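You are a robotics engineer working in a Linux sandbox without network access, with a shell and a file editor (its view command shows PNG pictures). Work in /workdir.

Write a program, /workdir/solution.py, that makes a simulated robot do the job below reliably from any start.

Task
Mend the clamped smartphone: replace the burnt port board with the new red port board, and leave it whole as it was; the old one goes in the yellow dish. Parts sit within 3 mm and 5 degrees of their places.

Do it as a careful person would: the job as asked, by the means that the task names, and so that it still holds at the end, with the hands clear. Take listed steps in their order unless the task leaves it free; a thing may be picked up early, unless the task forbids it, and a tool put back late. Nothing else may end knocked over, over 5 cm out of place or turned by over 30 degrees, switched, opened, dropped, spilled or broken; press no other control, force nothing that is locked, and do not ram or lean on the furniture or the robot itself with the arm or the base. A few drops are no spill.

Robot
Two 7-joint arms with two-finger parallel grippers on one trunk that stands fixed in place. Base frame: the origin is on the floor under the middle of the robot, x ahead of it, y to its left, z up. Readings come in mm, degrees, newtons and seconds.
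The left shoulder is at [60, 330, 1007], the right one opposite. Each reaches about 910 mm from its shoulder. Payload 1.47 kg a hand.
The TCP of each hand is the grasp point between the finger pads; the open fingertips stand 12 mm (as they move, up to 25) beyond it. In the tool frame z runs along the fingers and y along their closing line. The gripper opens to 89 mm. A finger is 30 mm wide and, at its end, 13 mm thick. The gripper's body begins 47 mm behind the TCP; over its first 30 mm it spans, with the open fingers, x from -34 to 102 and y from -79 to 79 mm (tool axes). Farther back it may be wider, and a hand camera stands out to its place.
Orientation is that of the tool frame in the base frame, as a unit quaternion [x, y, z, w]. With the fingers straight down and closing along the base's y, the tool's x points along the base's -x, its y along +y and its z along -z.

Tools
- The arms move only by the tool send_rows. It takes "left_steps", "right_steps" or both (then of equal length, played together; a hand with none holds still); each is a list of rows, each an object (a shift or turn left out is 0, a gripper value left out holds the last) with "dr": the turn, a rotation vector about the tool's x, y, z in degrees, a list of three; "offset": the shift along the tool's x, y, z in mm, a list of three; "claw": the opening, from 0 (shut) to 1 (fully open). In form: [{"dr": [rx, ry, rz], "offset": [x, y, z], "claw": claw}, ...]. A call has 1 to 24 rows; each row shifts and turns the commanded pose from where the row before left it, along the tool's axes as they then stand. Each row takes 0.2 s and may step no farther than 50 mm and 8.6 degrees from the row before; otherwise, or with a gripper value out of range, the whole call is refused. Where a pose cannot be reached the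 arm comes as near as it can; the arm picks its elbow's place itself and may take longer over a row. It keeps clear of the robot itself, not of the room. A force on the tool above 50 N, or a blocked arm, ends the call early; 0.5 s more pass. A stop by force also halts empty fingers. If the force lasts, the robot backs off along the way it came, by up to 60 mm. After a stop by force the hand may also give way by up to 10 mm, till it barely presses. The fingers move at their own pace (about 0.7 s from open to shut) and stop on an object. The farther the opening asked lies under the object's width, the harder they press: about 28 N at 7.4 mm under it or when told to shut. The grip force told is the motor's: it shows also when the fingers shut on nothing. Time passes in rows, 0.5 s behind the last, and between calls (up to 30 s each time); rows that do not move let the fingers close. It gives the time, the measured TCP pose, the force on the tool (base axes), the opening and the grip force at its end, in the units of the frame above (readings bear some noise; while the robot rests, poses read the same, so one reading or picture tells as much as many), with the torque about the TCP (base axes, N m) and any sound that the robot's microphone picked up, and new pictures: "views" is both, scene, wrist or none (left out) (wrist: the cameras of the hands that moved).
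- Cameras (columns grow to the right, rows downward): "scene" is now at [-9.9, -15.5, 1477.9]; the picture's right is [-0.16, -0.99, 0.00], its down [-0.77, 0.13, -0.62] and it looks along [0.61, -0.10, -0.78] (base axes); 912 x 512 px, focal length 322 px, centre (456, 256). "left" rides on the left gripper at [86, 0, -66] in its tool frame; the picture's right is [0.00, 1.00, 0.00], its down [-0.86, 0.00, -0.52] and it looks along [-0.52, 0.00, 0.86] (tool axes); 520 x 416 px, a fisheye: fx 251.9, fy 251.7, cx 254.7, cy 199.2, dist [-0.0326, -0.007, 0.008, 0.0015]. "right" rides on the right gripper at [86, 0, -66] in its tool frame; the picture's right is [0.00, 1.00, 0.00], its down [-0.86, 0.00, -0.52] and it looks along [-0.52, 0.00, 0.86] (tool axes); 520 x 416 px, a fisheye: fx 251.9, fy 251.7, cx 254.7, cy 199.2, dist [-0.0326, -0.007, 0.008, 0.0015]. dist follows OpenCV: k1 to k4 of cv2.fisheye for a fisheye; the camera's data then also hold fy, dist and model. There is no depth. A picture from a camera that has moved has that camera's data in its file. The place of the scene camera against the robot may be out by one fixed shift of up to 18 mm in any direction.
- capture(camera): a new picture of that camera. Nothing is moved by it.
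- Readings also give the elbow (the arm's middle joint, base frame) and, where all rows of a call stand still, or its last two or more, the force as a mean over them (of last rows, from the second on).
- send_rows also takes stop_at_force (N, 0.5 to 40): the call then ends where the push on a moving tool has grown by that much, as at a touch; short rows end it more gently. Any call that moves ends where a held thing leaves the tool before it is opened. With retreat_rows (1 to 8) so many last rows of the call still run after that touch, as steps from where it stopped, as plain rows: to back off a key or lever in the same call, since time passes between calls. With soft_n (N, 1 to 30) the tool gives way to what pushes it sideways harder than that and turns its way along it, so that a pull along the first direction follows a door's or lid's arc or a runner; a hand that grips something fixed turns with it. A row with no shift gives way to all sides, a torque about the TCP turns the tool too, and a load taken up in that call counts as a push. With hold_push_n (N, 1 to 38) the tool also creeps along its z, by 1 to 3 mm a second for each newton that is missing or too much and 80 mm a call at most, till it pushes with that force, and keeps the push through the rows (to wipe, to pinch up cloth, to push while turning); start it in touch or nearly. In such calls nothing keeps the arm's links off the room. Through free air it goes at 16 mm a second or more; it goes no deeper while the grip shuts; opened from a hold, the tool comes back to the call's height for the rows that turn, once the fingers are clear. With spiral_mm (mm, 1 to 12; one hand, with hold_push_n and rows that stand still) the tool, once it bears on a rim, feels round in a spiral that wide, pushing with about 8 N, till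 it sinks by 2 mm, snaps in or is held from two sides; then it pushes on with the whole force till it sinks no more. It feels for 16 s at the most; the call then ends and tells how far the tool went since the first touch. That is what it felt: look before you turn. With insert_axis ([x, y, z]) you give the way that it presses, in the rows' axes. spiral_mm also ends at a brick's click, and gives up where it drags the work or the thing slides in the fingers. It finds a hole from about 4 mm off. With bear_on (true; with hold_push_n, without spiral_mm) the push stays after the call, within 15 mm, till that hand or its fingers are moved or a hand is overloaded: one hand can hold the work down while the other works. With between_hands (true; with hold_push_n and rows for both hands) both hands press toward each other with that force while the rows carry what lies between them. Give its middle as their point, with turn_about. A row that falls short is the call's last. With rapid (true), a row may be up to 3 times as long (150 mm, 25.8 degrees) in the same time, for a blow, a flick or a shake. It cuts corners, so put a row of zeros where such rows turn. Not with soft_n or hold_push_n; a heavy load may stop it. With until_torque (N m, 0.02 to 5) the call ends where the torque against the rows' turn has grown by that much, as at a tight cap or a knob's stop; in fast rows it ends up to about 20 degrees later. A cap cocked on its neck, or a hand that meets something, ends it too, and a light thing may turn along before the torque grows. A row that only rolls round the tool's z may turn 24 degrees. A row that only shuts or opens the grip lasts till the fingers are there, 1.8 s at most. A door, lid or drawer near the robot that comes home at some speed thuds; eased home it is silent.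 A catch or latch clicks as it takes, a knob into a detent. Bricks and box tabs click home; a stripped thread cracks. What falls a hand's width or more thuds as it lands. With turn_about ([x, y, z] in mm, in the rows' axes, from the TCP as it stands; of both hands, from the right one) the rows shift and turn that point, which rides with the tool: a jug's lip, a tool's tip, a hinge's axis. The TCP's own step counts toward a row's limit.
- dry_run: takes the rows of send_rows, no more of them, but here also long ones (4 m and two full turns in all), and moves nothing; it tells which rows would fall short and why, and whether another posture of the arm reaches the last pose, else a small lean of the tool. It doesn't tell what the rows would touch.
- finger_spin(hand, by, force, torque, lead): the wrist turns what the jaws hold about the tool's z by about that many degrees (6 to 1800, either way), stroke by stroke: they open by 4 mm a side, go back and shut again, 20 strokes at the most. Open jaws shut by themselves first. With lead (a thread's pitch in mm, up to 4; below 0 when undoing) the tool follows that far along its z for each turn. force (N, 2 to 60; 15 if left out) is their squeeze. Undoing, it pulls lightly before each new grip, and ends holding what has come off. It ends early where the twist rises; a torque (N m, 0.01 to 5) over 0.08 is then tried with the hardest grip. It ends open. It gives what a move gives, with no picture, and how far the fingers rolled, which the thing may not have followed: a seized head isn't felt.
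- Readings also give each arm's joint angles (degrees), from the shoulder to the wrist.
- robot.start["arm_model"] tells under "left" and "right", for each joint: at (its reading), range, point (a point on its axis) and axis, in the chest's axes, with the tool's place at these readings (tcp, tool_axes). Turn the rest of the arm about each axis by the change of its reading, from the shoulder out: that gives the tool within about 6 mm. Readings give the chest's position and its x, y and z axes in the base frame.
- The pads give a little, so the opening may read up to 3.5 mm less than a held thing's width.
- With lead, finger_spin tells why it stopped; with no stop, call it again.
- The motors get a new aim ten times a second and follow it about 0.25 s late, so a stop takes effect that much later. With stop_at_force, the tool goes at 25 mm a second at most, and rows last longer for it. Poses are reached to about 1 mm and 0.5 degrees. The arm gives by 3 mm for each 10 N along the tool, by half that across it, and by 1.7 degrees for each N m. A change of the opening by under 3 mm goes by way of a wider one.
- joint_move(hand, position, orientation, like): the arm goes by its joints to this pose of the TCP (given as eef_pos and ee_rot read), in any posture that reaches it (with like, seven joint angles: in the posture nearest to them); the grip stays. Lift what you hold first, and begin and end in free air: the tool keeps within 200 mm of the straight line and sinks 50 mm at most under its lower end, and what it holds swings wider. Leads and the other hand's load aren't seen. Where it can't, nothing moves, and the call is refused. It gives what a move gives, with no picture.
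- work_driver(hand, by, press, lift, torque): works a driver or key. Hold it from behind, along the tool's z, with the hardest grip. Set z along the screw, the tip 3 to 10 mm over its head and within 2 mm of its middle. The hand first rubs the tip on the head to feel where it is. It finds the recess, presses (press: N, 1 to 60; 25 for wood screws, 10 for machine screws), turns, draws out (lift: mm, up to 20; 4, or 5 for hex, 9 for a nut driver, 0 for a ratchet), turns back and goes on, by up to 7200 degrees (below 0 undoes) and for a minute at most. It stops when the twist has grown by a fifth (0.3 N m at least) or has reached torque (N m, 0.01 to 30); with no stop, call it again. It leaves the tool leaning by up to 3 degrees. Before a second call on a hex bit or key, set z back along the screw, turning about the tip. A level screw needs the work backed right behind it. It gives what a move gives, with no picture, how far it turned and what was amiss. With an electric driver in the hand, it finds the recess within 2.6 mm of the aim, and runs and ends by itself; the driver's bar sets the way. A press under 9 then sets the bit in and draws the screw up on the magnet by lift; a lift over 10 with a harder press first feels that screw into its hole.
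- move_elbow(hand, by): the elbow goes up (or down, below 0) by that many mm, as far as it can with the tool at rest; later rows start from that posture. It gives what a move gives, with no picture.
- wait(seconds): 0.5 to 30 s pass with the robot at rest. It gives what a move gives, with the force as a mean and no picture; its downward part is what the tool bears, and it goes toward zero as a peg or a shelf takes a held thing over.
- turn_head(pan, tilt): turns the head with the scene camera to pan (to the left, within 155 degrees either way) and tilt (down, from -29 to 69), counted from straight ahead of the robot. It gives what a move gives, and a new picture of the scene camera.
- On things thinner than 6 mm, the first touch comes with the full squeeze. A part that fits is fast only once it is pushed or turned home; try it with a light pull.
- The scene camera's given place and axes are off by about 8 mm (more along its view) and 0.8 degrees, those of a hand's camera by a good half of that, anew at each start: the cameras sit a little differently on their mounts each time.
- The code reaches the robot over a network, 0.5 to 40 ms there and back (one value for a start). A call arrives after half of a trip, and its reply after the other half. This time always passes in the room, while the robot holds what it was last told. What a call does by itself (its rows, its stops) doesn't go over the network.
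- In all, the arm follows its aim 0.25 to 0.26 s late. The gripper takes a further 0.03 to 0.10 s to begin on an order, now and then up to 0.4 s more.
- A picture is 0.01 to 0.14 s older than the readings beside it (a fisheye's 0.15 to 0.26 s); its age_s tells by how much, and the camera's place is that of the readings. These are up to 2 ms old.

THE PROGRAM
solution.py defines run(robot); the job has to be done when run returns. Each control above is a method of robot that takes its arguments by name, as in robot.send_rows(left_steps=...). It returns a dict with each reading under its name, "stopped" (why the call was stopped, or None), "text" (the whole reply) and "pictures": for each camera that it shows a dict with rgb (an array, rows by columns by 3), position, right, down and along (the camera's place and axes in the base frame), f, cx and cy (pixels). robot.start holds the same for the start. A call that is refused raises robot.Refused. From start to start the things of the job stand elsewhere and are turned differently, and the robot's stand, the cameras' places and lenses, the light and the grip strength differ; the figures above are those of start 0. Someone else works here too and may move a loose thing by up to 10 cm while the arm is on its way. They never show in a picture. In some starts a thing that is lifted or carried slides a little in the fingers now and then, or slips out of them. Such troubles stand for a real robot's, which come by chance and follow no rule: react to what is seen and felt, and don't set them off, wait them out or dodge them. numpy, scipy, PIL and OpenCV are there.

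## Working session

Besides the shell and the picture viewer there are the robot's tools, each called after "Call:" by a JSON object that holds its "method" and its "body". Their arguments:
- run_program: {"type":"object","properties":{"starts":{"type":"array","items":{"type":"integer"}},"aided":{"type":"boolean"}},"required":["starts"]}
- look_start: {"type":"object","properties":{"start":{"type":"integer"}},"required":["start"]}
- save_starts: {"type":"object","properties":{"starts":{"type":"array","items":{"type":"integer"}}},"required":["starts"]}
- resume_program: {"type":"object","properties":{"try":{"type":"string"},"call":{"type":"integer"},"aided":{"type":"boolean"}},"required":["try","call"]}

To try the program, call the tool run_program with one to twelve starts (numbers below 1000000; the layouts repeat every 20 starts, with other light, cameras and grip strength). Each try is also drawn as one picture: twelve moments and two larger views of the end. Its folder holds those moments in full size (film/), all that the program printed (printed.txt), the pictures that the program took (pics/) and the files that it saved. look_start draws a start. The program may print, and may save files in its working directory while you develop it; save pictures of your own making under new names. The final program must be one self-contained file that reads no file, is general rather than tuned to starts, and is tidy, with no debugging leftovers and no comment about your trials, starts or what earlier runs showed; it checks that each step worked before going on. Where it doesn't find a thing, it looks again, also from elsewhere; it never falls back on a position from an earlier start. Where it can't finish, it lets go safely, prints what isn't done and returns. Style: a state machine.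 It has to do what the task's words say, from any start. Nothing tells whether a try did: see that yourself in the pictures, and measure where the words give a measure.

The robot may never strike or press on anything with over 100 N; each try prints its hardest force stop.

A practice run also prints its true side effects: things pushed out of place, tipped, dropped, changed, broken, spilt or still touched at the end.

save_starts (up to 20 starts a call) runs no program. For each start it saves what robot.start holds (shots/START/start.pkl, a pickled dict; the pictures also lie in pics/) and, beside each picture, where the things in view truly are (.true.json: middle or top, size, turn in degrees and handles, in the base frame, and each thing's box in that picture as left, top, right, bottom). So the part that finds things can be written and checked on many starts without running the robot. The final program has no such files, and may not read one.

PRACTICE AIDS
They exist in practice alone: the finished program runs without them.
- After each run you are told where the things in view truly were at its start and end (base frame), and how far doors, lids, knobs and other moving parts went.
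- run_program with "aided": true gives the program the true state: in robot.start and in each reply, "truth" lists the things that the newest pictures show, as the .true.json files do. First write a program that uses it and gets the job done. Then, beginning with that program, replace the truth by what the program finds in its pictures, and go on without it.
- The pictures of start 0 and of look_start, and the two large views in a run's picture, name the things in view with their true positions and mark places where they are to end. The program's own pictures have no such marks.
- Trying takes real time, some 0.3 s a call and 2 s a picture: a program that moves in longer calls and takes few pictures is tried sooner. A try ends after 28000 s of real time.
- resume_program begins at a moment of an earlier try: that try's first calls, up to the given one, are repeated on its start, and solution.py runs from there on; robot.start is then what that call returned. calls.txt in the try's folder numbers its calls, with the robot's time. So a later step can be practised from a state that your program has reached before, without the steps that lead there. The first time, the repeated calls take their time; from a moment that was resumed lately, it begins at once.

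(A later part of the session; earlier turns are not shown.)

```bash
cd /workdir; ls; ls runs | tail -5; wc -l src/*.py dev/*.py; cat runs/022_start0/printed.txt | cut -c1-220 | head -250
```

```text
__pycache__
dev
pics
runs
shots
solution.py
src
start0
021_start0
021_start20
021_start40
021_start60
022_start0
   77 src/10_head.py
  133 src/20_shapes.py
  165 src/30_vision.py
   54 src/35_spot.py
  140 src/50_hand.py
  508 src/60_job.py
   26 dev/cal0.py
   20 dev/e1.py
   25 dev/e10.py
   12 dev/e2.py
   13 dev/e3.py
   26 dev/e4.py
   10 dev/e5.py
    9 dev/e6.py
   23 dev/e7.py
    8 dev/e8.py
   35 dev/e9.py
   23 dev/env.py
  134 dev/lib0.py
   10 dev/m1.py
   11 dev/m2.py
   37 dev/m3.py
   20 dev/m4.py
   11 dev/mont.py
   56 dev/trace.py
   32 dev/vis0.py
   18 dev/x0.py
   24 dev/x1.py
   14 dev/x2.py
   37 dev/x3.py
   34 dev/x4.py
   26 dev/x5.py
 1771 total
[6]    unfold [71.5, 6.6, -40.2, 102.0, 4.7, 73.0, -104.9]
[9] phone [495.31  47.27 783.91] -45.20927815090452
[32]    feel survey 2.0 True tips [  0.21 -15.1   27.29] part  w 0.1 
calibrate [-4.69 -2.02  3.6   0.25  0.26 -0.24] [495.57  42.7  780.5 ] -45.01 0.89
[36] SURVEY back shell -> FIND (0.0,0.0,22.6;0.0)  q [56. -2.]
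[39]    fit inspect SHELL 1 4 (-0.5,0.2,22.2;-0.4) s0.88 v0.84 pic 10
[41]    fit inspect SHELL 2 4 (-0.1,-0.1,22.7;-0.1) s0.92 v0.92 pic 11
[41]    fit inspect SHELL 2 6 (-0.2,-0.1,22.5;-0.1 t0.3) s0.89 v0.92 pic 11
[41]    fit inspect SHELL 2 3 (-0.1,-0.0,22.6;-0.1) s0.93 v0.92 pic 11
[41] FIND back shell -> GRIP (-0.1,-0.0,22.6;-0.1)  q [73. 24.]
[44]    fit grip SHELL 1 3 (0.2,-0.4,22.6;-0.1) s0.92 v1.00 pic 12
[47]    feel lower_beside 2.5 False tips [ 0.73 -1.49 25.94] part  w 66.8 
[51]    close 50.0 w 60.1 gf 26.4 tip 1.93 fz -0.3 
[53]       TRUE back shell [-1. -0. 38.] 0 0
[53] GRIP back shell -> PARK (0.2,-0.4,22.6;-0.1) ['pop'] 
[56]       TRUE back shell [-174.   36.   18.] 0 0
[58]       TRUE back shell [-175.   37.    5.] 0 0
[58]    feel park 2.0 True tips [-174.6    35.9     2.03] part (-174.1,35.9,0.1;-0.2 t0.4) w 60.1 ['pop']
[60] PARK back shell -> FIND (-174.1,35.9,0.1;-0.2 t0.4) ['pop'] 
[63]    fit inspect SHELL 1 4 (-174.5,37.4,-1.8;-0.1) s0.93 v0.87 pic 13
[65]    fit inspect SHELL 2 4 (-174.1,36.8,-0.4;0.1) s0.91 v0.93 pic 14
[65]    fit inspect SHELL 2 6 (-174.3,36.7,-1.2;-0.2 t1.1) s0.93 v0.94 pic 14
[65]    fit inspect SHELL 2 3 (-174.3,37.4,-1.2;0.0) s0.89 v0.94 pic 14
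[65] FIND back shell -> NEXT (-174.3,37.4,-1.2;0.0) ['pop'] q [ 74. -13.]
[68]    fit inspect AERIAL 1 4 (-0.4,41.4,23.4;-0.1) s0.97 v1.00 pic 15
[71]    fit inspect AERIAL 2 4 (-0.3,41.4,22.9;-0.1) s0.96 v1.00 pic 16
[71]    fit inspect AERIAL 2 6 (-0.3,41.4,23.0;0.0 t0.3) s0.96 v1.00 pic 16
[71]    fit inspect AERIAL 2 3 (-0.3,41.3,23.4;-0.0) s0.92 v1.00 pic 16
[71] FIND aerial frame -> GRIP (-0.3,41.3,23.4;-0.0)  q [72. 29.]
[74]    fit grip AERIAL 1 3 (-0.1,41.2,23.4;-0.1) s0.98 v1.00 pic 17
[77]    feel lower_beside 2.5 False tips [-1.23 40.98 26.49] part  w 59.9 
[80]    close 43.0 w 53.4 gf 27.2 tip 1.08 fz 0.0 
[81]       TRUE aerial frame [ 0. 40. 32.] 0 0
[81] GRIP aerial frame -> PARK (-0.1,41.2,23.4;-0.1) ['pop'] 
[84]       TRUE aerial frame [-112.  125.   17.] 0 0
[86]       TRUE aerial frame [-110.  125.    3.] 0 0
[86]    feel park 2.0 True tips [-110.38  125.7     0.88] part (-110.0,125.2,-0.2;0.0 t0.3) w 53.4 ['pop']
[88] PARK aerial frame -> FIND (-110.0,125.2,-0.2;0.0 t0.3) ['pop'] 
[91]    fit inspect AERIAL 1 4 (-110.2,125.0,-0.5;0.3) s0.96 v1.00 pic 18
[93]    fit inspect AERIAL 2 4 (-110.2,125.0,-0.3;0.3) s0.96 v1.00 pic 19
[93]    fit inspect AERIAL 2 6 (-110.2,125.0,-0.2;0.2 t0.6) s0.96 v1.00 pic 19
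[93]    fit inspect AERIAL 2 3 (-110.2,124.9,0.0;0.3) s0.96 v1.00 pic 19
[93] FIND aerial frame -> NEXT (-110.2,124.9,0.0;0.3) ['pop'] q [69. 15.]
[96]    fit inspect BATTERY 1 4 (-0.2,-6.8,23.3;-0.0) s0.99 v1.00 pic 20
[98]    fit inspect BATTERY 2 4 (-0.2,-6.8,23.5;0.0) s0.99 v1.00 pic 21
[98]    fit inspect BATTERY 2 6 (-0.2,-6.8,23.5;0.0 t0.2) s0.99 v1.00 pic 21
[98]    fit inspect BATTERY 2 3 (-0.2,-6.8,23.4;0.0) s0.98 v1.00 pic 21
[98] FIND battery -> GRIP (-0.2,-6.8,23.4;0.0)  q [77. 26.]
[100]    fit grip BATTERY 1 3 (0.1,-6.8,23.4;0.0) s0.96 v1.00 pic 22
[103]    feel lower_beside 2.5 False tips [ 0.12 -6.74 26.35] part  w 52.6 
[104]    close 36.0 w 45.9 gf 26.7 tip 2.07 fz 1.1 
[105]       TRUE pouch battery [ 0. -7. 31.] 0 0
[105] GRIP battery -> PARK (0.1,-6.8,23.4;0.0) ['pop'] 
[108]       TRUE pouch battery [-108.  -72.   18.] 0 0
[110]       TRUE pouch battery [-108.  -72.    3.] 0 0
[110]    feel park 2.0 True tips [-108.54  -71.85    2.07] part (-108.1,-71.9,-0.0;0.0 t0.1) w 45.9 ['pop']
[112] PARK battery -> FIND (-108.1,-71.9,-0.0;0.0 t0.1) ['pop'] 
[115]    fit inspect BATTERY 1 4 (-108.3,-72.1,-0.5;-0.1) s1.00 v1.00 pic 23
[117]    fit inspect BATTERY 2 4 (-108.3,-72.0,-0.4;-0.0) s0.99 v1.00 pic 24
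[117]    fit inspect BATTERY 2 6 (-108.3,-72.1,-0.4;-0.0 t0.2) s0.99 v1.00 pic 24
[117]    fit inspect BATTERY 2 3 (-108.3,-72.1,0.0;-0.0) s0.99 v1.00 pic 24
[117] FIND battery -> NEXT (-108.3,-72.1,0.0;-0.0) ['pop'] q [95. -2.]
[119]    fit inspect SPEAKER 1 4 (-0.4,-48.1,23.5;-0.2) s0.95 v1.00 pic 25
[121]    fit inspect SPEAKER 2 4 (-0.4,-48.1,23.0;-0.3) s0.95 v1.00 pic 26
[121]    fit inspect SPEAKER 2 6 (-0.4,-48.0,23.0;-0.2 t0.7) s0.94 v1.00 pic 26
[121]    fit inspect SPEAKER 2 3 (-0.4,-48.2,23.4;-0.3) s0.91 v1.00 pic 26
[121] FIND speaker -> GRIP (-0.4,-48.2,23.4;-0.3)  q [83. 25.]
[124]    fit grip SPEAKER 1 3 (-0.2,-48.7,23.4;-0.3) s0.96 v1.00 pic 27
[127]    feel lower_beside 2.5 False tips [ -0.31 -48.94  26.  ] part  w 60.0 
[128]    close 43.0 w 53.3 gf 25.9 tip 1.67 fz 0.2 
[129]       TRUE speaker module [  0. -49.  31.] 0 0
[129] GRIP speaker -> PARK (-0.2,-48.7,23.4;-0.3) ['pop'] 
[132]       TRUE speaker module [-191.  -62.   18.] 0 0
[134]       TRUE speaker module [-189.  -63.    2.] 0 0
[134]    feel park 2.0 True tips [-189.66  -63.41    1.47] part (-189.7,-63.2,-0.2;-0.2) w 53.3 ['pop']
[136] PARK speaker -> FIND (-189.7,-63.2,-0.2;-0.2) ['pop'] 
[139]    fit inspect SPEAKER 1 4 (-189.5,-62.5,-0.1;-0.0) s0.99 v1.00 pic 28
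[141]    fit inspect SPEAKER 2 4 (-189.6,-62.5,-0.7;-0.3) s0.97 v1.00 pic 29
[141]    fit inspect SPEAKER 2 6 (-189.6,-62.5,-0.6;0.0 t0.9) s0.98 v1.00 pic 29
[141]    fit inspect SPEAKER 2 3 (-189.5,-62.6,0.0;-0.2) s0.96 v1.00 pic 29
[141] FIND speaker -> NEXT (-189.5,-62.6,0.0;-0.2) ['pop'] q [ 86. -24.]
[145]    fit sight_dish DISH 1 3 (234.8,-14.6,0.0;-179.9) s0.92 v1.00 pic 30
[149]    fit inspect OLD_BOARD 1 4 (-0.2,-49.1,22.8;-0.2) s1.00 v1.00 pic 31
[151]    fit inspect OLD_BOARD 2 4 (-0.1,-49.0,23.6;-0.2) s0.99 v1.00 pic 32
[151]    fit inspect OLD_BOARD 2 6 (-0.1,-48.9,23.6;-0.2 t1.1) s0.98 v1.00 pic 32
[151]    fit inspect OLD_BOARD 2 3 (-0.1,-49.0,23.4;-0.2) s0.98 v1.00 pic 32
[151] FIND burnt port board -> GRIP (-0.1,-49.0,23.4;-0.2)  q [100.  40.]
[153]    fit grip OLD_BOARD 1 3 (-0.1,-48.7,23.4;-0.3) s0.79 v1.00 pic 33
[156]    feel lower_onto_ribs 1.5 True tips [ -4.07 -48.76  24.21] part  w 19.8 
[158]    close 15.0 w 16.4 gf 4.0 tip 0.64 fz 2.6 ['pop']
[159]       TRUE burnt port board [ -1. -48.  29.] 0 0
[159] GRIP burnt port board -> DISCARD (-0.1,-48.7,23.4;-0.3) ['pop'] 
[162]       TRUE burnt port board [236. -14.  45.] 7 11
[163]    fit sight_dish DISH 1 3 (273.4,-6.8,0.0;90.2) s0.14 v0.86 pic 34
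[163]    fit sight_dish DISH 1 3 (234.0,-15.0,0.0;-179.7) s0.75 v0.62 pic 34
[163] DISCARD burnt port board -> PARK (-0.1,-48.7,23.4;-0.3) ['pop'] 
[168]       TRUE burnt port board [-101.    4.   17.] 1 0
[170]       TRUE burnt port board [-100.    3.    2.] 1 0
[170]    feel park 2.0 True tips [-103.84    2.85    0.04] part (-99.5,3.5,-0.6;-0.0) w 16.4 ['pop']
[172] PARK burnt port board -> FIND (-99.5,3.5,-0.6;-0.0) ['pop'] 
[176]    fit sight_dish DISH 1 3 (234.8,-14.3,0.0;179.9) s0.97 v1.00 pic 35
[180]    fit inspect OLD_BOARD 1 4 (-99.8,3.1,-0.3;1.3) s1.00 v1.00 pic 36
[182]    fit inspect OLD_BOARD 2 4 (-99.8,3.1,-0.3;1.2) s0.91 v1.00 pic 37
[182]    fit inspect OLD_BOARD 2 6 (-99.8,3.2,-0.2;1.2 t0.9) s0.91 v1.00 pic 37
[182]    fit inspect OLD_BOARD 2 3 (-99.8,3.1,0.0;1.2) s0.91 v1.00 pic 37
[182] FIND burnt port board -> GRIP (-99.8,3.1,0.0;1.2) ['pop'] q [113.  27.]
[184]    fit grip OLD_BOARD 1 3 (-99.8,3.4,0.0;1.0) s1.00 v1.00 pic 38
[187]    feel lower_beside 2.5 False tips [-105.29    2.57    0.98] part  w 23.7 ['pop']
[188]    close 13.5 w 13.6 gf 0.4 tip 2.67 fz 2.5 ['pop']
The burnt port board left the fingers.
[195]    fit sight_dish DISH 1 3 (234.9,-14.4,0.0;179.9) s0.97 v1.00 pic 39
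[200]    fit inspect OLD_BOARD 1 4 (-99.6,4.1,-0.4;1.5) s1.00 v1.00 pic 40
[202]    fit inspect OLD_BOARD 2 4 (-99.6,4.0,-0.6;1.6) s0.95 v1.00 pic 41
[202]    fit inspect OLD_BOARD 2 6 (-99.6,4.2,-0.6;1.6 t3.4) s0.97 v1.00 pic 41
[202]    fit inspect OLD_BOARD 2 3 (-99.5,4.1,0.0;1.5) s0.93 v1.00 pic 41
[202] FIND burnt port board -> GRIP (-99.5,4.1,0.0;1.5) ['pop'] q [112.  22.]
[204]    fit grip OLD_BOARD 1 3 (-99.3,4.1,0.0;2.0) s0.98 v1.00 pic 42
[207]    feel lower_beside 2.5 False tips [-104.      3.93    0.07] part  w 23.3 ['pop']
[216]       TRUE burnt port board [-99.   5.   2.] 4 0
[216]    close 13.5 w 12.9 gf 0.1 tip 2.78 fz 3.1 ['pop']
The burnt port board left the fingers.
[223]    fit sight_dish DISH 1 3 (234.9,-14.3,0.0;179.9) s0.97 v1.00 pic 43
[228]    fit inspect OLD_BOARD 1 4 (-99.6,5.6,-0.6;3.6) s1.00 v1.00 pic 44
[230]    fit inspect OLD_BOARD 2 4 (-99.5,5.5,-0.2;3.6) s0.97 v1.00 pic 45
[230]    fit inspect OLD_BOARD 2 6 (-99.5,5.6,-0.1;3.6 t0.6) s0.97 v1.00 pic 45
[230]    fit inspect OLD_BOARD 2 3 (-99.5,5.5,0.0;3.6) s0.97 v1.00 pic 45
[230] FIND burnt port board -> GRIP (-99.5,5.5,0.0;3.6) ['pop'] q [109.  16.]
[232]    fit grip OLD_BOARD 1 3 (-99.8,5.7,0.0;3.9) s0.90 v1.00 pic 46
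[235]    feel lower_beside 2.5 False tips [-104.92    5.4     0.77] part  w 23.5 ['pop']
[236]    close 13.5 w 16.7 gf 8.1 tip 0.84 fz 0.0 ['pop']
[238]    STOP stopped in row 3 (left hand): the held thing left the tool; the commanded pose is now the measured one f [-1.  -0.3 -0.2] w 12.9
The burnt port board left the fingers.
[244]    fit sight_dish DISH 1 3 (235.0,-14.3,0.0;179.9) s0.97 v1.00 pic 47
[248]    fit inspect OLD_BOARD 1 4 (-99.8,5.5,-0.6;5.3) s1.00 v1.00 pic 48
[250]    fit inspect OLD_BOARD 2 4 (-99.7,5.6,-0.3;5.3) s0.99 v1.00 pic 49
[250]    fit inspect OLD_BOARD 2 6 (-99.8,5.6,-0.3;5.3 t0.7) s0.99 v1.00 pic 49
[250]    fit inspect OLD_BOARD 2 3 (-99.7,5.6,0.0;5.3) s0.99 v1.00 pic 49
[250] FIND burnt port board -> GRIP (-99.7,5.6,0.0;5.3) ['pop'] q [93.  6.]
[252]    fit grip OLD_BOARD 1 3 (-99.7,5.7,0.0;5.3) s1.00 v1.00 pic 50
[255]    feel lower_beside 2.5 False tips [-105.15    4.74    1.58] part  w 23.8 ['pop']
[261]    close 13.5 w 16.6 gf 7.8 tip 1.04 fz 0.4 ['pop']
[263]    STOP stopped in row 3 (left hand): the held thing left the tool; the commanded pose is now the measured one f [-0.2 -1.   0.6] w 12.5
[263]       TRUE burnt port board [-101.    5.    2.] 7 0
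The burnt port board left the fingers.
[269]    fit sight_dish DISH 1 3 (234.6,-14.4,0.0;179.9) s1.00 v1.00 pic 51
[273]    fit inspect OLD_BOARD 1 4 (-100.3,5.8,-0.5;6.3) s1.00 v1.00 pic 52
[275]    fit inspect OLD_BOARD 2 4 (-100.3,5.8,-0.7;6.4) s0.91 v1.00 pic 53
[275]    fit inspect OLD_BOARD 2 6 (-100.3,5.9,-0.7;6.4 t1.1) s0.91 v1.00 pic 53
[275]    fit inspect OLD_BOARD 2 3 (-100.2,5.9,0.0;6.3) s0.88 v1.00 pic 53
[275] FIND burnt port board -> GRIP (-100.2,5.9,0.0;6.3) ['pop'] q [80.  4.]
[277]    fit grip OLD_BOARD 1 3 (-100.0,5.8,0.0;6.7) s0.97 v1.00 pic 54
[280]    feel lower_beside 2.5 False tips [-105.34    4.05    0.88] part  w 23.7 ['pop']
[290]    close 13.5 w 13.7 gf 0.1 tip 2.67 fz 4.8 ['pop']
The burnt port board left the fingers.
[297]    fit sight_dish DISH 1 3 (234.9,-14.4,0.0;179.9) s0.92 v1.00 pic 55
[301]    fit inspect OLD_BOARD 1 4 (-100.6,6.5,-0.7;6.8) s1.00 v1.00 pic 56
[303]    fit inspect OLD_BOARD 2 4 (-100.6,6.6,0.1;6.6) s1.00 v1.00 pic 57
[303]    fit inspect OLD_BOARD 2 6 (-100.6,6.7,0.1;6.6 t1.1) s1.00 v1.00 pic 57
[303]    fit inspect OLD_BOARD 2 3 (-100.6,6.6,0.0;6.6) s1.00 v1.00 pic 57
[303] FIND burnt port board -> GRIP (-100.6,6.6,0.0;6.6) ['pop'] q [71.  4.]
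[306]    fit grip OLD_BOARD 1 3 (-100.3,6.2,0.0;6.9) s0.97 v1.00 pic 58
[308]    feel lower_beside 2.5 False tips [-105.74    6.41    0.67] part  w 23.2 ['pop']
[318]    close 13.5 w 16.3 gf 7.9 tip 0.64 fz -0.6 ['pop']
[319]       TRUE burnt port board [-101.    7.    7.] 8 0
[319] GRIP burnt port board -> DISCARD (-100.3,6.2,0.0;6.9) ['pop'] 
[323]       TRUE burnt port board [237. -13.  45.] 8 11
[324]    fit sight_dish DISH 1 3 (271.1,-6.7,0.0;89.9) s0.14 v0.84 pic 59
[324]    fit sight_dish DISH 1 3 (234.1,-14.7,0.0;-179.7) s0.78 v0.61 pic 59
[324] DISCARD burnt port board -> PARK (-100.3,6.2,0.0;6.9) ['pop'] 
[329]       TRUE burnt port board [-100.    5.   16.] 2 0
[331]       TRUE burnt port board [-101.    4.    2.] 2 0
[331]    feel park 2.0 True tips [-105.6     3.91    0.34] part (-100.4,4.0,-0.3;0.1 t0.2) w 16.3 ['pop']
[333] PARK burnt port board -> FIND (-100.4,4.0,-0.3;0.1 t0.2) ['pop'] 
[337]    fit sight_dish DISH 1 3 (234.8,-14.6,0.0;179.8) s0.94 v1.00 pic 60
[342]    fit inspect OLD_BOARD 1 4 (-101.1,4.7,-0.8;1.6) s1.00 v1.00 pic 61
[345]    fit inspect OLD_BOARD 2 4 (-101.1,4.6,-0.8;1.6) s0.97 v1.00 pic 62
[345]    fit inspect OLD_BOARD 2 6 (-101.1,4.7,-0.9;1.5 t1.5) s0.99 v1.00 pic 62
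[345]    fit inspect OLD_BOARD 2 3 (-101.1,4.6,-0.9;1.6) s0.97 v1.00 pic 62
[345] FIND burnt port board -> GRIP (-101.1,4.6,-0.9;1.6) ['pop'] q [65.  3.]
[347]    fit grip OLD_BOARD 1 3 (-101.4,4.7,-0.9;1.6) s1.00 v1.00 pic 63
[350]    feel lower_beside 2.5 False tips [-105.25    3.89   -0.43] part  w 23.5 ['pop']
[359]    close 13.5 w 16.4 gf 8.0 tip 0.62 fz 0.2 ['pop']
[361]       TRUE burnt port board [-102.    5.    7.] 2 0
[361] GRIP burnt port board -> DISCARD (-101.4,4.7,-0.9;1.6) ['pop'] 
[365]       TRUE burnt port board [236. -14.  45.] 7 11
[366]    fit sight_dish DISH 1 3 (271.8,-6.4,0.0;89.9) s0.16 v0.85 pic 64
[366]    fit sight_dish DISH 1 3 (234.1,-14.6,0.0;-179.7) s0.80 v0.62 pic 64
[366] DISCARD burnt port board -> PARK (-101.4,4.7,-0.9;1.6) ['pop'] 
[371]       TRUE burnt port board [-100.    4.   16.] 1 4
[373]       TRUE burnt port board [-100.    3.    2.] 2 0
[373]    feel park 2.0 True tips [-104.69    3.33    0.24] part (-100.0,3.5,-0.4;-0.0 t0.4) w 16.4 ['pop']
[375] PARK burnt port board -> FIND (-100.0,3.5,-0.4;-0.0 t0.4) ['pop'] 
[379]    fit sight_dish DISH 1 3 (234.8,-14.4,0.0;179.8) s0.97 v1.00 pic 65
[384]    fit inspect OLD_BOARD 1 4 (-99.9,4.2,-0.6;1.4) s1.00 v1.00 pic 66
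[386]    fit inspect OLD_BOARD 2 4 (-99.8,4.3,-0.6;1.3) s1.00 v1.00 pic 67
[386]    fit inspect OLD_BOARD 2 6 (-99.8,4.3,-0.5;1.3 t1.3) s1.00 v1.00 pic 67
[386]    fit inspect OLD_BOARD 2 3 (-99.7,4.3,0.0;1.3) s0.98 v1.00 pic 67
[386] FIND burnt port board -> GRIP (-99.7,4.3,0.0;1.3) ['pop'] q [54.  3.]
[388]    fit grip OLD_BOARD 1 3 (-99.8,4.2,0.0;1.1) s0.79 v1.00 pic 68
[390]    feel lower_beside 2.5 False tips [-104.44    4.23    0.58] part  w 23.7 ['pop']
[400]    close 13.5 w 16.6 gf 8.2 tip 0.24 fz -0.2 ['pop']
[401]       TRUE burnt port board [-100.    5.    7.] 2 0
[401] GRIP burnt port board -> DISCARD (-99.8,4.2,0.0;1.1) ['pop'] 
[405]       TRUE burnt port board [234. -14.  45.] 9 9
[406]    fit sight_dish DISH 1 3 (279.2,-6.6,0.0;90.0) s0.14 v0.97 pic 69
[406]    fit sight_dish DISH 1 3 (234.3,-14.8,0.0;-179.6) s0.76 v0.62 pic 69
[406] DISCARD burnt port board -> PARK (-99.8,4.2,0.0;1.1) ['pop'] 
[411]       TRUE burnt port board [-100.    5.   14.] 2 1
[413]       TRUE burnt port board [-99.   5.   2.] 2 0
[413]    feel park 2.0 True tips [-104.02    4.35    0.14] part (-99.2,4.5,-0.1;0.3 t0.3) w 16.6 ['pop']
[415] PARK burnt port board -> FIND (-99.2,4.5,-0.1;0.3 t0.3) ['pop'] 
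[420]    fit sight_dish DISH 1 3 (234.9,-14.5,0.0;179.8) s0.94 v1.00 pic 70
[424]    fit inspect OLD_BOARD 1 4 (-99.2,5.2,-0.6;1.4) s1.00 v1.00 pic 71
[426]    fit inspect OLD_BOARD 2 4 (-99.2,5.2,-0.3;1.5) s0.99 v1.00 pic 72
[426]    fit inspect OLD_BOARD 2 6 (-99.2,5.3,-0.3;1.5 t0.6) s1.00 v1.00 pic 72
[426]    fit inspect OLD_BOARD 2 3 (-99.1,5.2,0.0;1.5) s1.00 v1.00 pic 72
[426] FIND burnt port board -> GRIP (-99.1,5.2,0.0;1.5) ['pop'] q [46.  3.]
[428]    fit grip OLD_BOARD 1 3 (-98.6,5.3,0.0;1.7) s1.00 v1.00 pic 73
[431]    feel lower_beside 2.5 False tips [-103.27    5.73    2.18] part  w 23.6 ['pop']
[441]    close 13.5 w 16.6 gf 8.1 tip 0.24 fz -1.3 ['pop']
[442]       TRUE burnt port board [-100.    6.    7.] 3 0
[442] GRIP burnt port board -> DISCARD (-98.6,5.3,0.0;1.7) ['pop'] 
[446]       TRUE burnt port board [235. -14.  45.] 8 11
[447]    fit sight_dish DISH 1 3 (279.0,-6.8,0.0;90.5) s0.12 v0.94 pic 74
[447]    fit sight_dish DISH 1 3 (234.2,-15.1,0.0;-179.7) s0.82 v0.64 pic 74
[447] DISCARD burnt port board -> PARK (-98.6,5.3,0.0;1.7) ['pop'] 
[452]       TRUE burnt port board [-102.    4.   17.] 1 0
[454]       TRUE burnt port board [-101.    4.    2.] 2 0
[454]    feel park 2.0 True tips [-105.07    3.42    0.44] part (-100.4,3.9,0.2;-0.0 t0.3) w 16.6 ['pop']
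[456] PARK burnt port board -> FIND (-100.4,3.9,0.2;-0.0 t0.3) ['pop'] 
[460]    fit sight_dish DISH 1 3 (235.1,-14.3,0.0;179.8) s0.97 v1.00 pic 75
[465]    fit inspect OLD_BOARD 1 4 (-100.9,4.6,-0.9;1.4) s1.00 v1.00 pic 76
[467]    fit inspect OLD_BOARD 2 4 (-100.9,4.7,-0.7;1.4) s0.96 v1.00 pic 77
[467]    fit inspect OLD_BOARD 2 6 (-100.9,4.7,-0.6;1.4 t1.3) s0.96 v1.00 pic 77
[467]    fit inspect OLD_BOARD 2 3 (-100.7,4.7,0.0;1.4) s0.91 v1.00 pic 77
[467] FIND burnt port board -> GRIP (-100.7,4.7,0.0;1.4) ['pop'] q [40.  3.]
[469]    fit grip OLD_BOARD 1 3 (-100.5,4.7,0.0;1.4) s1.00 v1.00 pic 78
[472]    feel lower_beside 2.5 False tips [-104.79    4.02    0.07] part  w 23.5 ['pop']
[474]    close 13.5 w 13.9 gf 0.0 tip 2.77 fz 2.6 ['pop']
The burnt port board left the fingers.
[482]    fit sight_dish DISH 1 3 (234.9,-14.3,0.0;179.8) s0.95 v1.00 pic 79
[486]    fit inspect OLD_BOARD 1 4 (-100.7,5.6,-0.7;1.9) s1.00 v1.00 pic 80
[488]    fit inspect OLD_BOARD 2 4 (-100.7,5.7,-0.3;1.8) s0.99 v1.00 pic 81
[488]    fit inspect OLD_BOARD 2 6 (-100.7,5.7,-0.3;1.8 t0.1) s0.99 v1.00 pic 81
[488]    fit inspect OLD_BOARD 2 3 (-100.6,5.7,0.0;1.8) s1.00 v1.00 pic 81
[488] FIND burnt port board -> GRIP (-100.6,5.7,0.0;1.8) ['pop'] q [33.  3.]
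[490]    fit grip OLD_BOARD 1 3 (-100.6,5.6,0.0;1.7) s0.94 v1.00 pic 82
[493]    feel lower_beside 2.5 False tips [-104.66    6.03    1.08] part  w 23.6 ['pop']
[495]    close 13.5 w 13.7 gf 0.1 tip 2.57 fz 2.4 ['pop']
The burnt port board left the fingers.
```

```bash
cd /workdir; cat src/10_head.py src/20_shapes.py
```

```text
"""Replace the burnt port board of the clamped smartphone with the red one.

The left hand takes off the back shell, the aerial frame, the battery and the
speaker, parks them beside the clamp, swaps the boards and builds the phone up
again.  Every part is measured in its seat before it is taken out, and is
brought back to that measure.  Lengths are in mm, angles in degrees, forces in N.
"""
from dataclasses import dataclass, replace
from enum import Enum, auto

import cv2
import numpy as np
from scipy.ndimage import gaussian_filter1d
from scipy.optimize import least_squares
from scipy.spatial.transform import Rotation

UP = np.array([0.0, 0.0, 1.0])


# ---------------------------------------------------------------- geometry

def turned(degrees):
    """Rotation matrix of a rotation vector in degrees."""
    return Rotation.from_rotvec(np.radians(degrees)).as_matrix()


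def wrap(degrees):
    return (degrees + 180.0) % 360.0 - 180.0


class Pose:
    """A rigid placement: position p and axes R."""

    def __init__(self, p, R=None):
        self.p = np.array(p, float)
        self.R = np.eye(3) if R is None else np.array(R, float)

    @staticmethod
    def flat(x, y, z, yaw=0.0):
        return Pose([x, y, z], turned(yaw * UP))

    def __matmul__(self, other):
        return Pose(self.p + self.R @ other.p, self.R @ other.R)

    def inverse(self):
        return Pose(-self.R.T @ self.p, self.R.T)

    def apply(self, points):
        return np.asarray(points) @ self.R.T + self.p

    def shifted(self, by):
        return Pose(self.p + by, self.R)

    def at_height(self, z):
        return Pose([self.p[0], self.p[1], z], self.R)

    def nudged(self, change):
        """Shifted and turned by six numbers along its own axes."""
        return self @ Pose(change[:3], turned(change[3:6]))

    def change_to(self, other):
        """The six numbers that nudge this pose onto the other."""
        step = self.inverse() @ other
        return np.r_[step.p, np.degrees(Rotation.from_matrix(step.R).as_rotvec())]

    def levelled(self):
        return Pose.flat(*self.p, self.yaw)

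    @property
    def yaw(self):
        return float(np.degrees(np.arctan2(self.R[1, 0], self.R[0, 0])))

    @property
    def tilt(self):
        return float(np.degrees(np.arccos(np.clip(abs(self.R[2, 2]), 0.0, 1.0))))


# ---------------------------------------------------------------- how the things look

@dataclass
class Patch:
    """A rounded rectangle of one colour, z above the foot of its thing.

    `beside` is the colour round it (None: whatever lies behind).  A patch with
    a `foot` has a wall down to that height.  A `line` is drawn as an outline.
    `trust` weighs its edges in a fit; with 0 it only serves to spot the thing.
    """
    x: float
    y: float
    z: float
    width: float
    length: float
    radius: float
    colour: tuple
    beside: tuple = None
    foot: float = None
    line: bool = False
    trust: float = 1.0

    def distance(self, x, y):
        """Signed distance from the border, negative inside."""
        dx = np.abs(x - self.x) - self.width / 2 + self.radius
        dy = np.abs(y - self.y) - self.length / 2 + self.radius
        return (np.hypot(np.maximum(dx, 0), np.maximum(dy, 0))
                + np.minimum(np.maximum(dx, dy), 0) - self.radius)

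    def border(self):
        """Points along the border and their outward normals."""
        spacing = np.clip((self.width + self.length) / 24, 1.0, 4.0)
        half = np.array([self.width, self.length]) / 2
        points, normals = [], []
        for side in range(4):
            normal = np.round(turned(90 * side * UP)[:2, 0])
            along = np.array([-normal[1], normal[0]])
            run = np.abs(along) @ half - max(self.radius, 1.0)
            count = int(2 * run / spacing + 0.5)
            for s in (np.arange(count) + 0.5) / max(count, 1) * 2 - 1:
                points.append(normal * half + along * run * s)
                normals.append(normal)
            count = int(self.radius * np.pi / 2 / spacing + 0.5) if self.radius > 1.5 else 0
            for a in (np.arange(count) + 0.5) / max(count, 1) * np.pi / 2:
                radial = normal * np.cos(a) + along * np.sin(a)
                points.append((normal + along) * (half - self.radius) + radial * self.radius)
                normals.append(radial)
        return np.array(points) + [self.x, self.y], np.array(normals)


class Shape:
    """A thing seen from above: patches, the later ones lying over the earlier."""

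    def __init__(self, *patches):
        self.patches = patches
        rows = []
        for index, patch in enumerate(patches):
            if not patch.trust:
                continue
            step = np.zeros(3)
            if patch.beside is not None:
                step = np.subtract(patch.beside, patch.colour).astype(float)
                step /= np.linalg.norm(step)
            foot = patch.z if patch.foot is None else patch.foot
            covers = [other for other in patches[index + 1:] if other.z > patch.z and not other.line]
            for point, normal in zip(*patch.border()):
                if all(cover.distance(*point) > 1.0 for cover in covers):
                    rows.append([*point, patch.z, *normal, 0, *step, foot, patch.line, patch.trust, index])
        rows = np.array(rows)
        self.points, self.normals, self.steps = rows[:, 0:3], rows[:, 3:6], rows[:, 6:9]
        self.feet, self.lines, self.trust, self.owner = rows[:, 9], rows[:, 10] > 0, rows[:, 11], rows[:, 12]
        self.top = float(np.average(self.points[:, 2], weights=self.trust))
        self.radius = max(np.hypot(abs(p.x) + p.width / 2, abs(p.y) + p.length / 2) for p in patches)

    def paint(self, yaw, grain, margin):
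        """A top view on the bench, turned by yaw, and the mask of the thing with a margin."""
        ticks = np.arange(-int((self.radius + margin) / grain) - 1, int((self.radius + margin) / grain) + 2) * grain
        grid = np.stack([*np.meshgrid(ticks, ticks), np.zeros((len(ticks),) * 2)], -1) @ turned(yaw * UP)
        picture = np.full(grid.shape, BENCH, np.float32)
        mask = np.zeros(grid.shape[:2], bool)
        for patch in self.patches:
            distance = patch.distance(grid[..., 0], grid[..., 1])
            mask |= distance < margin
            share = np.clip(0.5 - (np.abs(distance) - 0.5 if patch.line else distance) / grain, 0, 1)[..., None]
            picture += (share * (np.array(patch.colour) - picture)).astype(np.float32)
        return picture, mask


BENCH = (120, 120, 120)
GREEN, TEAL, RED, OLIVE = (45, 140, 70), (60, 130, 135), (160, 45, 45), (75, 85, 60)
BLACK, CHARCOAL, SLATE, STEEL = (40, 40, 42), (62, 64, 66), (82, 88, 96), (185, 190, 192)
GOLD, FOIL, MINT, YELLOW = (200, 165, 90), (190, 195, 195), (80, 165, 100), (205, 170, 35)

CLAMP = Shape(
    Patch(0, 0, 8.5, 96.0, 172.0, 6.0, GREEN, (140, 110, 125), foot=0.0, trust=0.5),
    *(Patch(x, y, 10.85, 6.8, 6.8, 3.4, STEEL, GREEN) for x in (-39.1, 39.1) for y in (-77.1, 77.1)))
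SHELL = Shape(
    Patch(0, 0, 8.1, 59.6, 125.2, 8.0, TEAL, foot=0.0, trust=0.7),
    Patch(-15.1, 45.0, 8.5, 15.1, 24.5, 7.0, BLACK, TEAL),
    Patch(-15.1, 38.5, 9.0, 3.6, 3.6, 1.8, (215, 210, 170), BLACK))
AERIAL = Shape(
    Patch(0, 0, 5.7, 53.2, 34.5, 3.0, SLATE, foot=0.0, trust=0.2),
    Patch(-15.1, 8.0, 5.7, 10.8, 11.0, 0.0, BLACK, trust=0.0),
    Patch(8.95, 0, 6.15, 26.3, 21.9, 3.0, GOLD, SLATE, line=True),
    Patch(8.95, 0, 6.15, 18.5, 13.9, 3.0, GOLD, SLATE, line=True))
BATTERY = Shape(
    Patch(0, 0, 4.9, 45.6, 57.8, 1.6, FOIL, BLACK),
    Patch(-11.0, 17.5, 4.9, 15.0, 4.5, 0.0, BENCH, trust=0.0),
    Patch(10.5, -22.0, 4.9, 14.0, 4.5, 0.0, BENCH, trust=0.0),
    Patch(0, -30.7, 5.4, 16.0, 9.6, 0.0, MINT))
SPEAKER = Shape(
    Patch(0, 0, 4.5, 53.0, 21.3, 3.0, CHARCOAL, foot=0.0, trust=0.2),
    Patch(-13.4, -0.1, 4.95, 18.8, 12.0, 2.0, (150, 152, 152), CHARCOAL),
    Patch(12.9, -4.65, 5.05, 20.4, 4.75, 0.0, GOLD, CHARCOAL))
DISH = Shape(Patch(0, 0, 22.0, 100.0, 85.0, 8.0, YELLOW, (150, 150, 170), foot=0.0))


def port_board(colour, socket):
    return Shape(
        Patch(0, 0, 1.0, 46.0, 17.0, 1.0, colour, trust=0.0),
        Patch(0, -5.0, 3.2, 8.0, 6.5, 0.0, socket, trust=0.0),
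        Patch(0.3, 5.3, 2.0, 9.0, 3.0, 0.0, BLACK, trust=0.0),
        Patch(-14.55, 0, 3.25, 8.15, 13.1, 0.0, STEEL, colour),
        Patch(15.05, -2.0, 3.15, 9.0, 9.0, 4.5, STEEL, colour))


NEW_BOARD, OLD_BOARD = port_board(RED, STEEL), port_board(OLIVE, BLACK)
SHELL_HEIGHT, DECK_HEIGHT, RIB_HEIGHT, REST_HEIGHT = 22.6, 23.4, 1.4, 12.0
CLOSED_PHONE = Shape(*CLAMP.patches, *(
    replace(patch, z=patch.z + SHELL_HEIGHT, foot=None if patch.foot is None else SHELL_HEIGHT - 1.0)
    for patch in SHELL.patches))
```

```bash
cd /workdir; cat src/30_vision.py src/35_spot.py
```

```text
# ---------------------------------------------------------------- seeing

FINGER_HALF_WIDTH, FINGER_THICKNESS = 15.0, 13.0
CAMERA_ON_TOOL = Pose([86.0, 0.0, -66.0], turned([0.0, -31.23, 0.0]) @ turned(90 * UP))
FLAT, LIFTED, FREE = (0, 1, 5), (0, 1, 2, 5), (0, 1, 2, 3, 4, 5)


def tip_reach(opening):
    """How far the fingertips stand beyond the TCP at this opening."""
    return float(np.interp(opening, [0, 10, 20, 30, 40, 50, 60, 70, 80, 89],
                           [24.7, 25.2, 25.3, 25.1, 24.3, 23.0, 21.3, 18.9, 15.8, 12.3]))


class View:
    """A picture with its camera.  `mount` corrects the camera's given place."""

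    def __init__(self, picture, opening=None, mount=np.zeros(6)):
        self.data = picture
        self.rgb = picture["rgb"].astype(np.float32)
        axes = np.array([picture["right"], picture["down"], picture["along"]]).T
        self.given = Pose(picture["position"], Rotation.from_matrix(axes).as_matrix())
        self.tool = self.given @ CAMERA_ON_TOOL.inverse()
        self.opening = opening
        self.camera = self.given.nudged(mount)

    def project(self, points, camera=None):
        camera = camera or self.camera
        local = (points - camera.p) @ camera.R
        data = self.data
        if data.get("model") == "fisheye":
            radius = np.maximum(np.hypot(local[..., 0], local[..., 1]), 1e-9)
            angle = np.arctan2(radius, local[..., 2])
            scale = angle * np.polyval([*data["dist"][::-1], 1.0], angle ** 2) / radius
        else:
            scale = 1 / np.maximum(local[..., 2], 1e-3)
        return local[..., :2] * scale[..., None] * [data["f"], data.get("fy", data["f"])] + [data["cx"], data["cy"]]

    def sees(self, points):
        """Whether the points lie in the picture and not behind the hand."""
        pixels = self.project(points)
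        rows, columns = self.rgb.shape[:2]
        seen = np.all((pixels > 4) & (pixels < [columns - 5, rows - 5]), axis=-1)
        if self.opening is None:
            return seen
        seen &= (np.linalg.norm(pixels - [self.data["cx"], self.data["cy"]], axis=-1) < 0.49 * columns)
        seen &= pixels[..., 1] < 0.82 * rows
        eye = self.tool.inverse().apply(self.camera.p)
        ray = self.tool.inverse().apply(points) - eye
        for x in (FINGER_HALF_WIDTH, 0.0, -FINGER_HALF_WIDTH):
            share = (x - eye[0]) / np.minimum(ray[..., 0], -1e-6)
            aside = np.abs(eye[1] + share * ray[..., 1]) - self.opening / 2
            above = tip_reach(self.opening) + 1.5 - eye[2] - share * ray[..., 2]
            seen &= ~((share < 1.02) & (above > 0) & (aside > -1.5) & (aside < FINGER_THICKNESS + 0.6 * above))
        return seen

    def colours(self, points):
        pixels = self.project(points).astype(np.float32)
        return cv2.remap(self.rgb, pixels[..., 0], pixels[..., 1], cv2.INTER_CUBIC)

    def top_view(self, centre, half, grain):
        """The level plane round centre as seen from straight above, scaled so that the bench is mid grey."""
        ticks = np.arange(-int(half / grain), int(half / grain) + 1) * grain
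        points = np.stack([*np.meshgrid(ticks, ticks), np.zeros((len(ticks),) * 2)], -1) + centre
        picture, seen = self.colours(points), self.sees(points)
        spread = np.ptp(self.rgb, axis=-1) / (self.rgb.max(-1) + 1)
        dull = self.rgb[(spread < 0.35) & (self.rgb.max(-1) > 50)]
        picture *= (np.array(BENCH) / np.median(dull, axis=0)).astype(np.float32)
        picture[~seen] = BENCH
        return picture, seen, points


@dataclass
class Edges:
    """Border points of a shape, and where one view shows them."""
    view: View
    points: np.ndarray
    pixels: np.ndarray
    across: np.ndarray
    trust: np.ndarray
    owner: np.ndarray
    sought: float

    def misses(self, pose, camera=None):
        """How many pixels each point lies beside its edge if the thing has this pose."""
        return np.sum((self.view.project(pose.apply(self.points), camera) - self.pixels) * self.across, axis=1)


def find_edges(view, shape, pose, reach):
    """Look for each border point of the shape along its normal, up to reach away."""
    points, normals = shape.points.copy(), shape.normals @ pose.R.T
    wall_shows = np.sum((view.camera.p - pose.apply(points)) * normals, axis=1) > 0
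    points[wall_shows, 2] = shape.feet[wall_shows]
    world = pose.apply(points)
    seen = view.sees(world)
    if not seen.any():
        return Edges(view, points[:0], np.zeros((0, 2)), np.zeros((0, 2)), np.zeros(0), np.zeros(0), 0.0)
    points, world, normals = points[seen], world[seen], normals[seen]
    steps, lines, trust = shape.steps[seen], shape.lines[seen], shape.trust[seen]

    pixels = view.project(world)
    along = view.project(world + 0.1 * np.cross(pose.R[:, 2], normals)) - pixels
    along /= np.linalg.norm(along, axis=1, keepdims=True)
    across = along[:, ::-1] * [1, -1]
    per_mm = np.sum((view.project(world + 0.1 * normals) - pixels) * across, axis=1) * 10
    across *= np.sign(per_mm)[:, None]
    span = np.maximum(reach * np.abs(per_mm), 1.5)
    offsets = np.arange(-np.ceil(span.max()) - 3, np.ceil(span.max()) + 3.1, 0.25)
    profile = 0
    for slide in (-1.0, 0.0, 1.0):
        at = ((pixels + slide * along)[:, None] + offsets[:, None] * across[:, None]).astype(np.float32)
        profile = profile + cv2.remap(view.rgb, at[..., 0], at[..., 1], cv2.INTER_CUBIC) / 3

    slope = gaussian_filter1d(profile, 2.5, axis=1, order=1) * 4
    ridge = gaussian_filter1d(profile, 3.5, axis=1, order=2) * 16
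    response = np.where(steps.any(axis=1)[:, None], np.einsum("nkc,nc->nk", slope, steps), np.linalg.norm(slope, axis=2))
    response = np.where(lines[:, None], np.einsum("nkc,nc->nk", ridge, steps), response)
    response /= profile.mean(axis=(1, 2))[:, None] + 20
    peak = (response > np.roll(response, 1, 1)) & (response >= np.roll(response, -1, 1))
    nearness = 1 - 0.6 * (offsets / span[:, None]) ** 2
    merit = np.where(peak & (np.abs(offsets) <= span[:, None]), response * nearness, 0)
    best = np.clip(merit.argmax(axis=1), 1, len(offsets) - 2)
    before, top, after = (response[np.arange(len(best)), best + k] for k in (-1, 0, 1))
    found = (merit.max(axis=1) > 0) & (top > 0.035)
    offset = offsets[best] + 0.125 * (before - after) / np.minimum(before - 2 * top + after, -1e-9)
    return Edges(view, points[found], (pixels + offset[:, None] * across)[found], across[found],
                 trust[found], shape.owner[seen][found], float(trust.sum()))


@dataclass
class Fit:
    """A pose, the share of the sought edges that agree with it, and the share that was in view."""
    pose: Pose
    support: float
    in_view: float


def fit(views, shape, pose, free=FLAT, reaches=(3.0, 2.0, 1.2, 0.8)):
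    """Move the pose, in the free ones of its six directions, until the shape lies on the pictures' edges."""
    def moved(values):
        change = np.zeros(6)
        change[list(free)] = values
        return pose.nudged(change)

    for reach in reaches:
        sets = [find_edges(view, shape, pose, reach) for view in views]
        if sum(len(edges.points) for edges in sets) < 12:
            return Fit(pose, 0.0, 0.0)
        trust = np.concatenate([edges.trust for edges in sets])
        weights, values = trust, np.zeros(len(free))

        def misses(values):
            return np.concatenate([edges.misses(moved(values)) for edges in sets])

        miss = misses(values)
        slopes = np.stack([(misses(0.01 * unit) - miss) / 0.01 for unit in np.eye(len(free))], axis=1)
        for scale in np.geomspace(2 * reach, 0.4 * reach, 6):
            weights = trust / (1 + ((miss + slopes @ values) / scale) ** 2)
            normal = slopes.T @ (weights[:, None] * slopes) + 0.02 * np.eye(len(free))
            values = -np.linalg.solve(normal, slopes.T @ (weights * miss))
        miss = misses(values)
        pose = moved(values)
    sought = sum(edges.sought for edges in sets)
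    return Fit(pose, float(trust[np.abs(miss) < 0.7].sum() / sought), sought / shape.trust.sum() / len(views))


def spot(view, shape, centre, half, grain, yaws=range(0, 360, 10), count=4):
    """The likeliest (score, pose) of a thing that stands within half of centre, by its colours."""
    margin = 1.5 * grain
    picture, _, points = view.top_view(centre + shape.top * UP, half + shape.radius + margin + 2 * grain, grain)
    picture = np.log(np.maximum(picture, 0) + 25)
    level, power = picture.sum(-1), (picture ** 2).sum(-1)
    best, best_yaw = -1.0, 0.0
    for yaw in yaws:
        pattern, mask = shape.paint(yaw, grain, margin)
        pattern = np.log(pattern + 25)
        pattern = (pattern - pattern[mask].mean()) * mask[..., None]
        area = mask.astype(np.float32)
        variance = (cv2.matchTemplate(power, area, cv2.TM_CCORR)
                    - cv2.matchTemplate(level, area, cv2.TM_CCORR) ** 2 / (3 * area.sum()))
        score = 2 * cv2.matchTemplate(picture, pattern, cv2.TM_CCORR) / (variance + (pattern ** 2).sum())
        best_yaw = np.where(score > best, yaw, best_yaw)
        best = np.maximum(score, best)
    border = (len(picture) - len(best)) // 2
    peaks = np.argwhere(best == cv2.dilate(best, np.ones((5, 5), np.uint8)))
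    peaks = sorted(map(tuple, peaks), key=lambda peak: -best[peak])[:count]
    return [(float(best[r, c]), Pose.flat(*points[r + border, c + border, :2], centre[2], best_yaw[r, c]))
            for r, c in peaks]


def calibrate(views, poses, height):
    """The hand camera's mount and the phone's pose that explain all views of the closed phone.

    `poses` are the phone's rough poses as each view shows it, `height` is the bench's.
    Also gives the share of edges that agree.
    """
    mount = np.zeros(6)
    phone = Pose.flat(*np.mean([pose.p[:2] for pose in poses], axis=0), height, poses[0].yaw)
    for reach in (1.5, 1.5, 1.0):
        sets = [find_edges(view, CLOSED_PHONE, pose, reach) for view, pose in zip(views, poses)]
        trust = np.concatenate([edges.trust for edges in sets])

        def placed(values):
            return phone.nudged([*values[6:8], 0, 0, 0, values[8]])

        def misses(values):
            return np.concatenate([edges.misses(placed(values), edges.view.given.nudged(values[:6])) for edges in sets])

        values = np.r_[mount, np.zeros(3)]
        for loss in ("soft_l1", "cauchy"):
            values = least_squares(lambda v: np.r_[misses(v) * np.sqrt(trust), v[:3] / 20, v[3:6] / 2],
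                                   values, loss=loss, f_scale=0.4).x
        support = trust[np.abs(misses(values)) < 1.0].sum() / sum(edges.sought for edges in sets)
        mount, phone = values[:6], placed(values)
        poses = [phone] * len(views)
        for view in views:
            view.camera = view.given.nudged(mount)
    return mount, phone, float(support)
```

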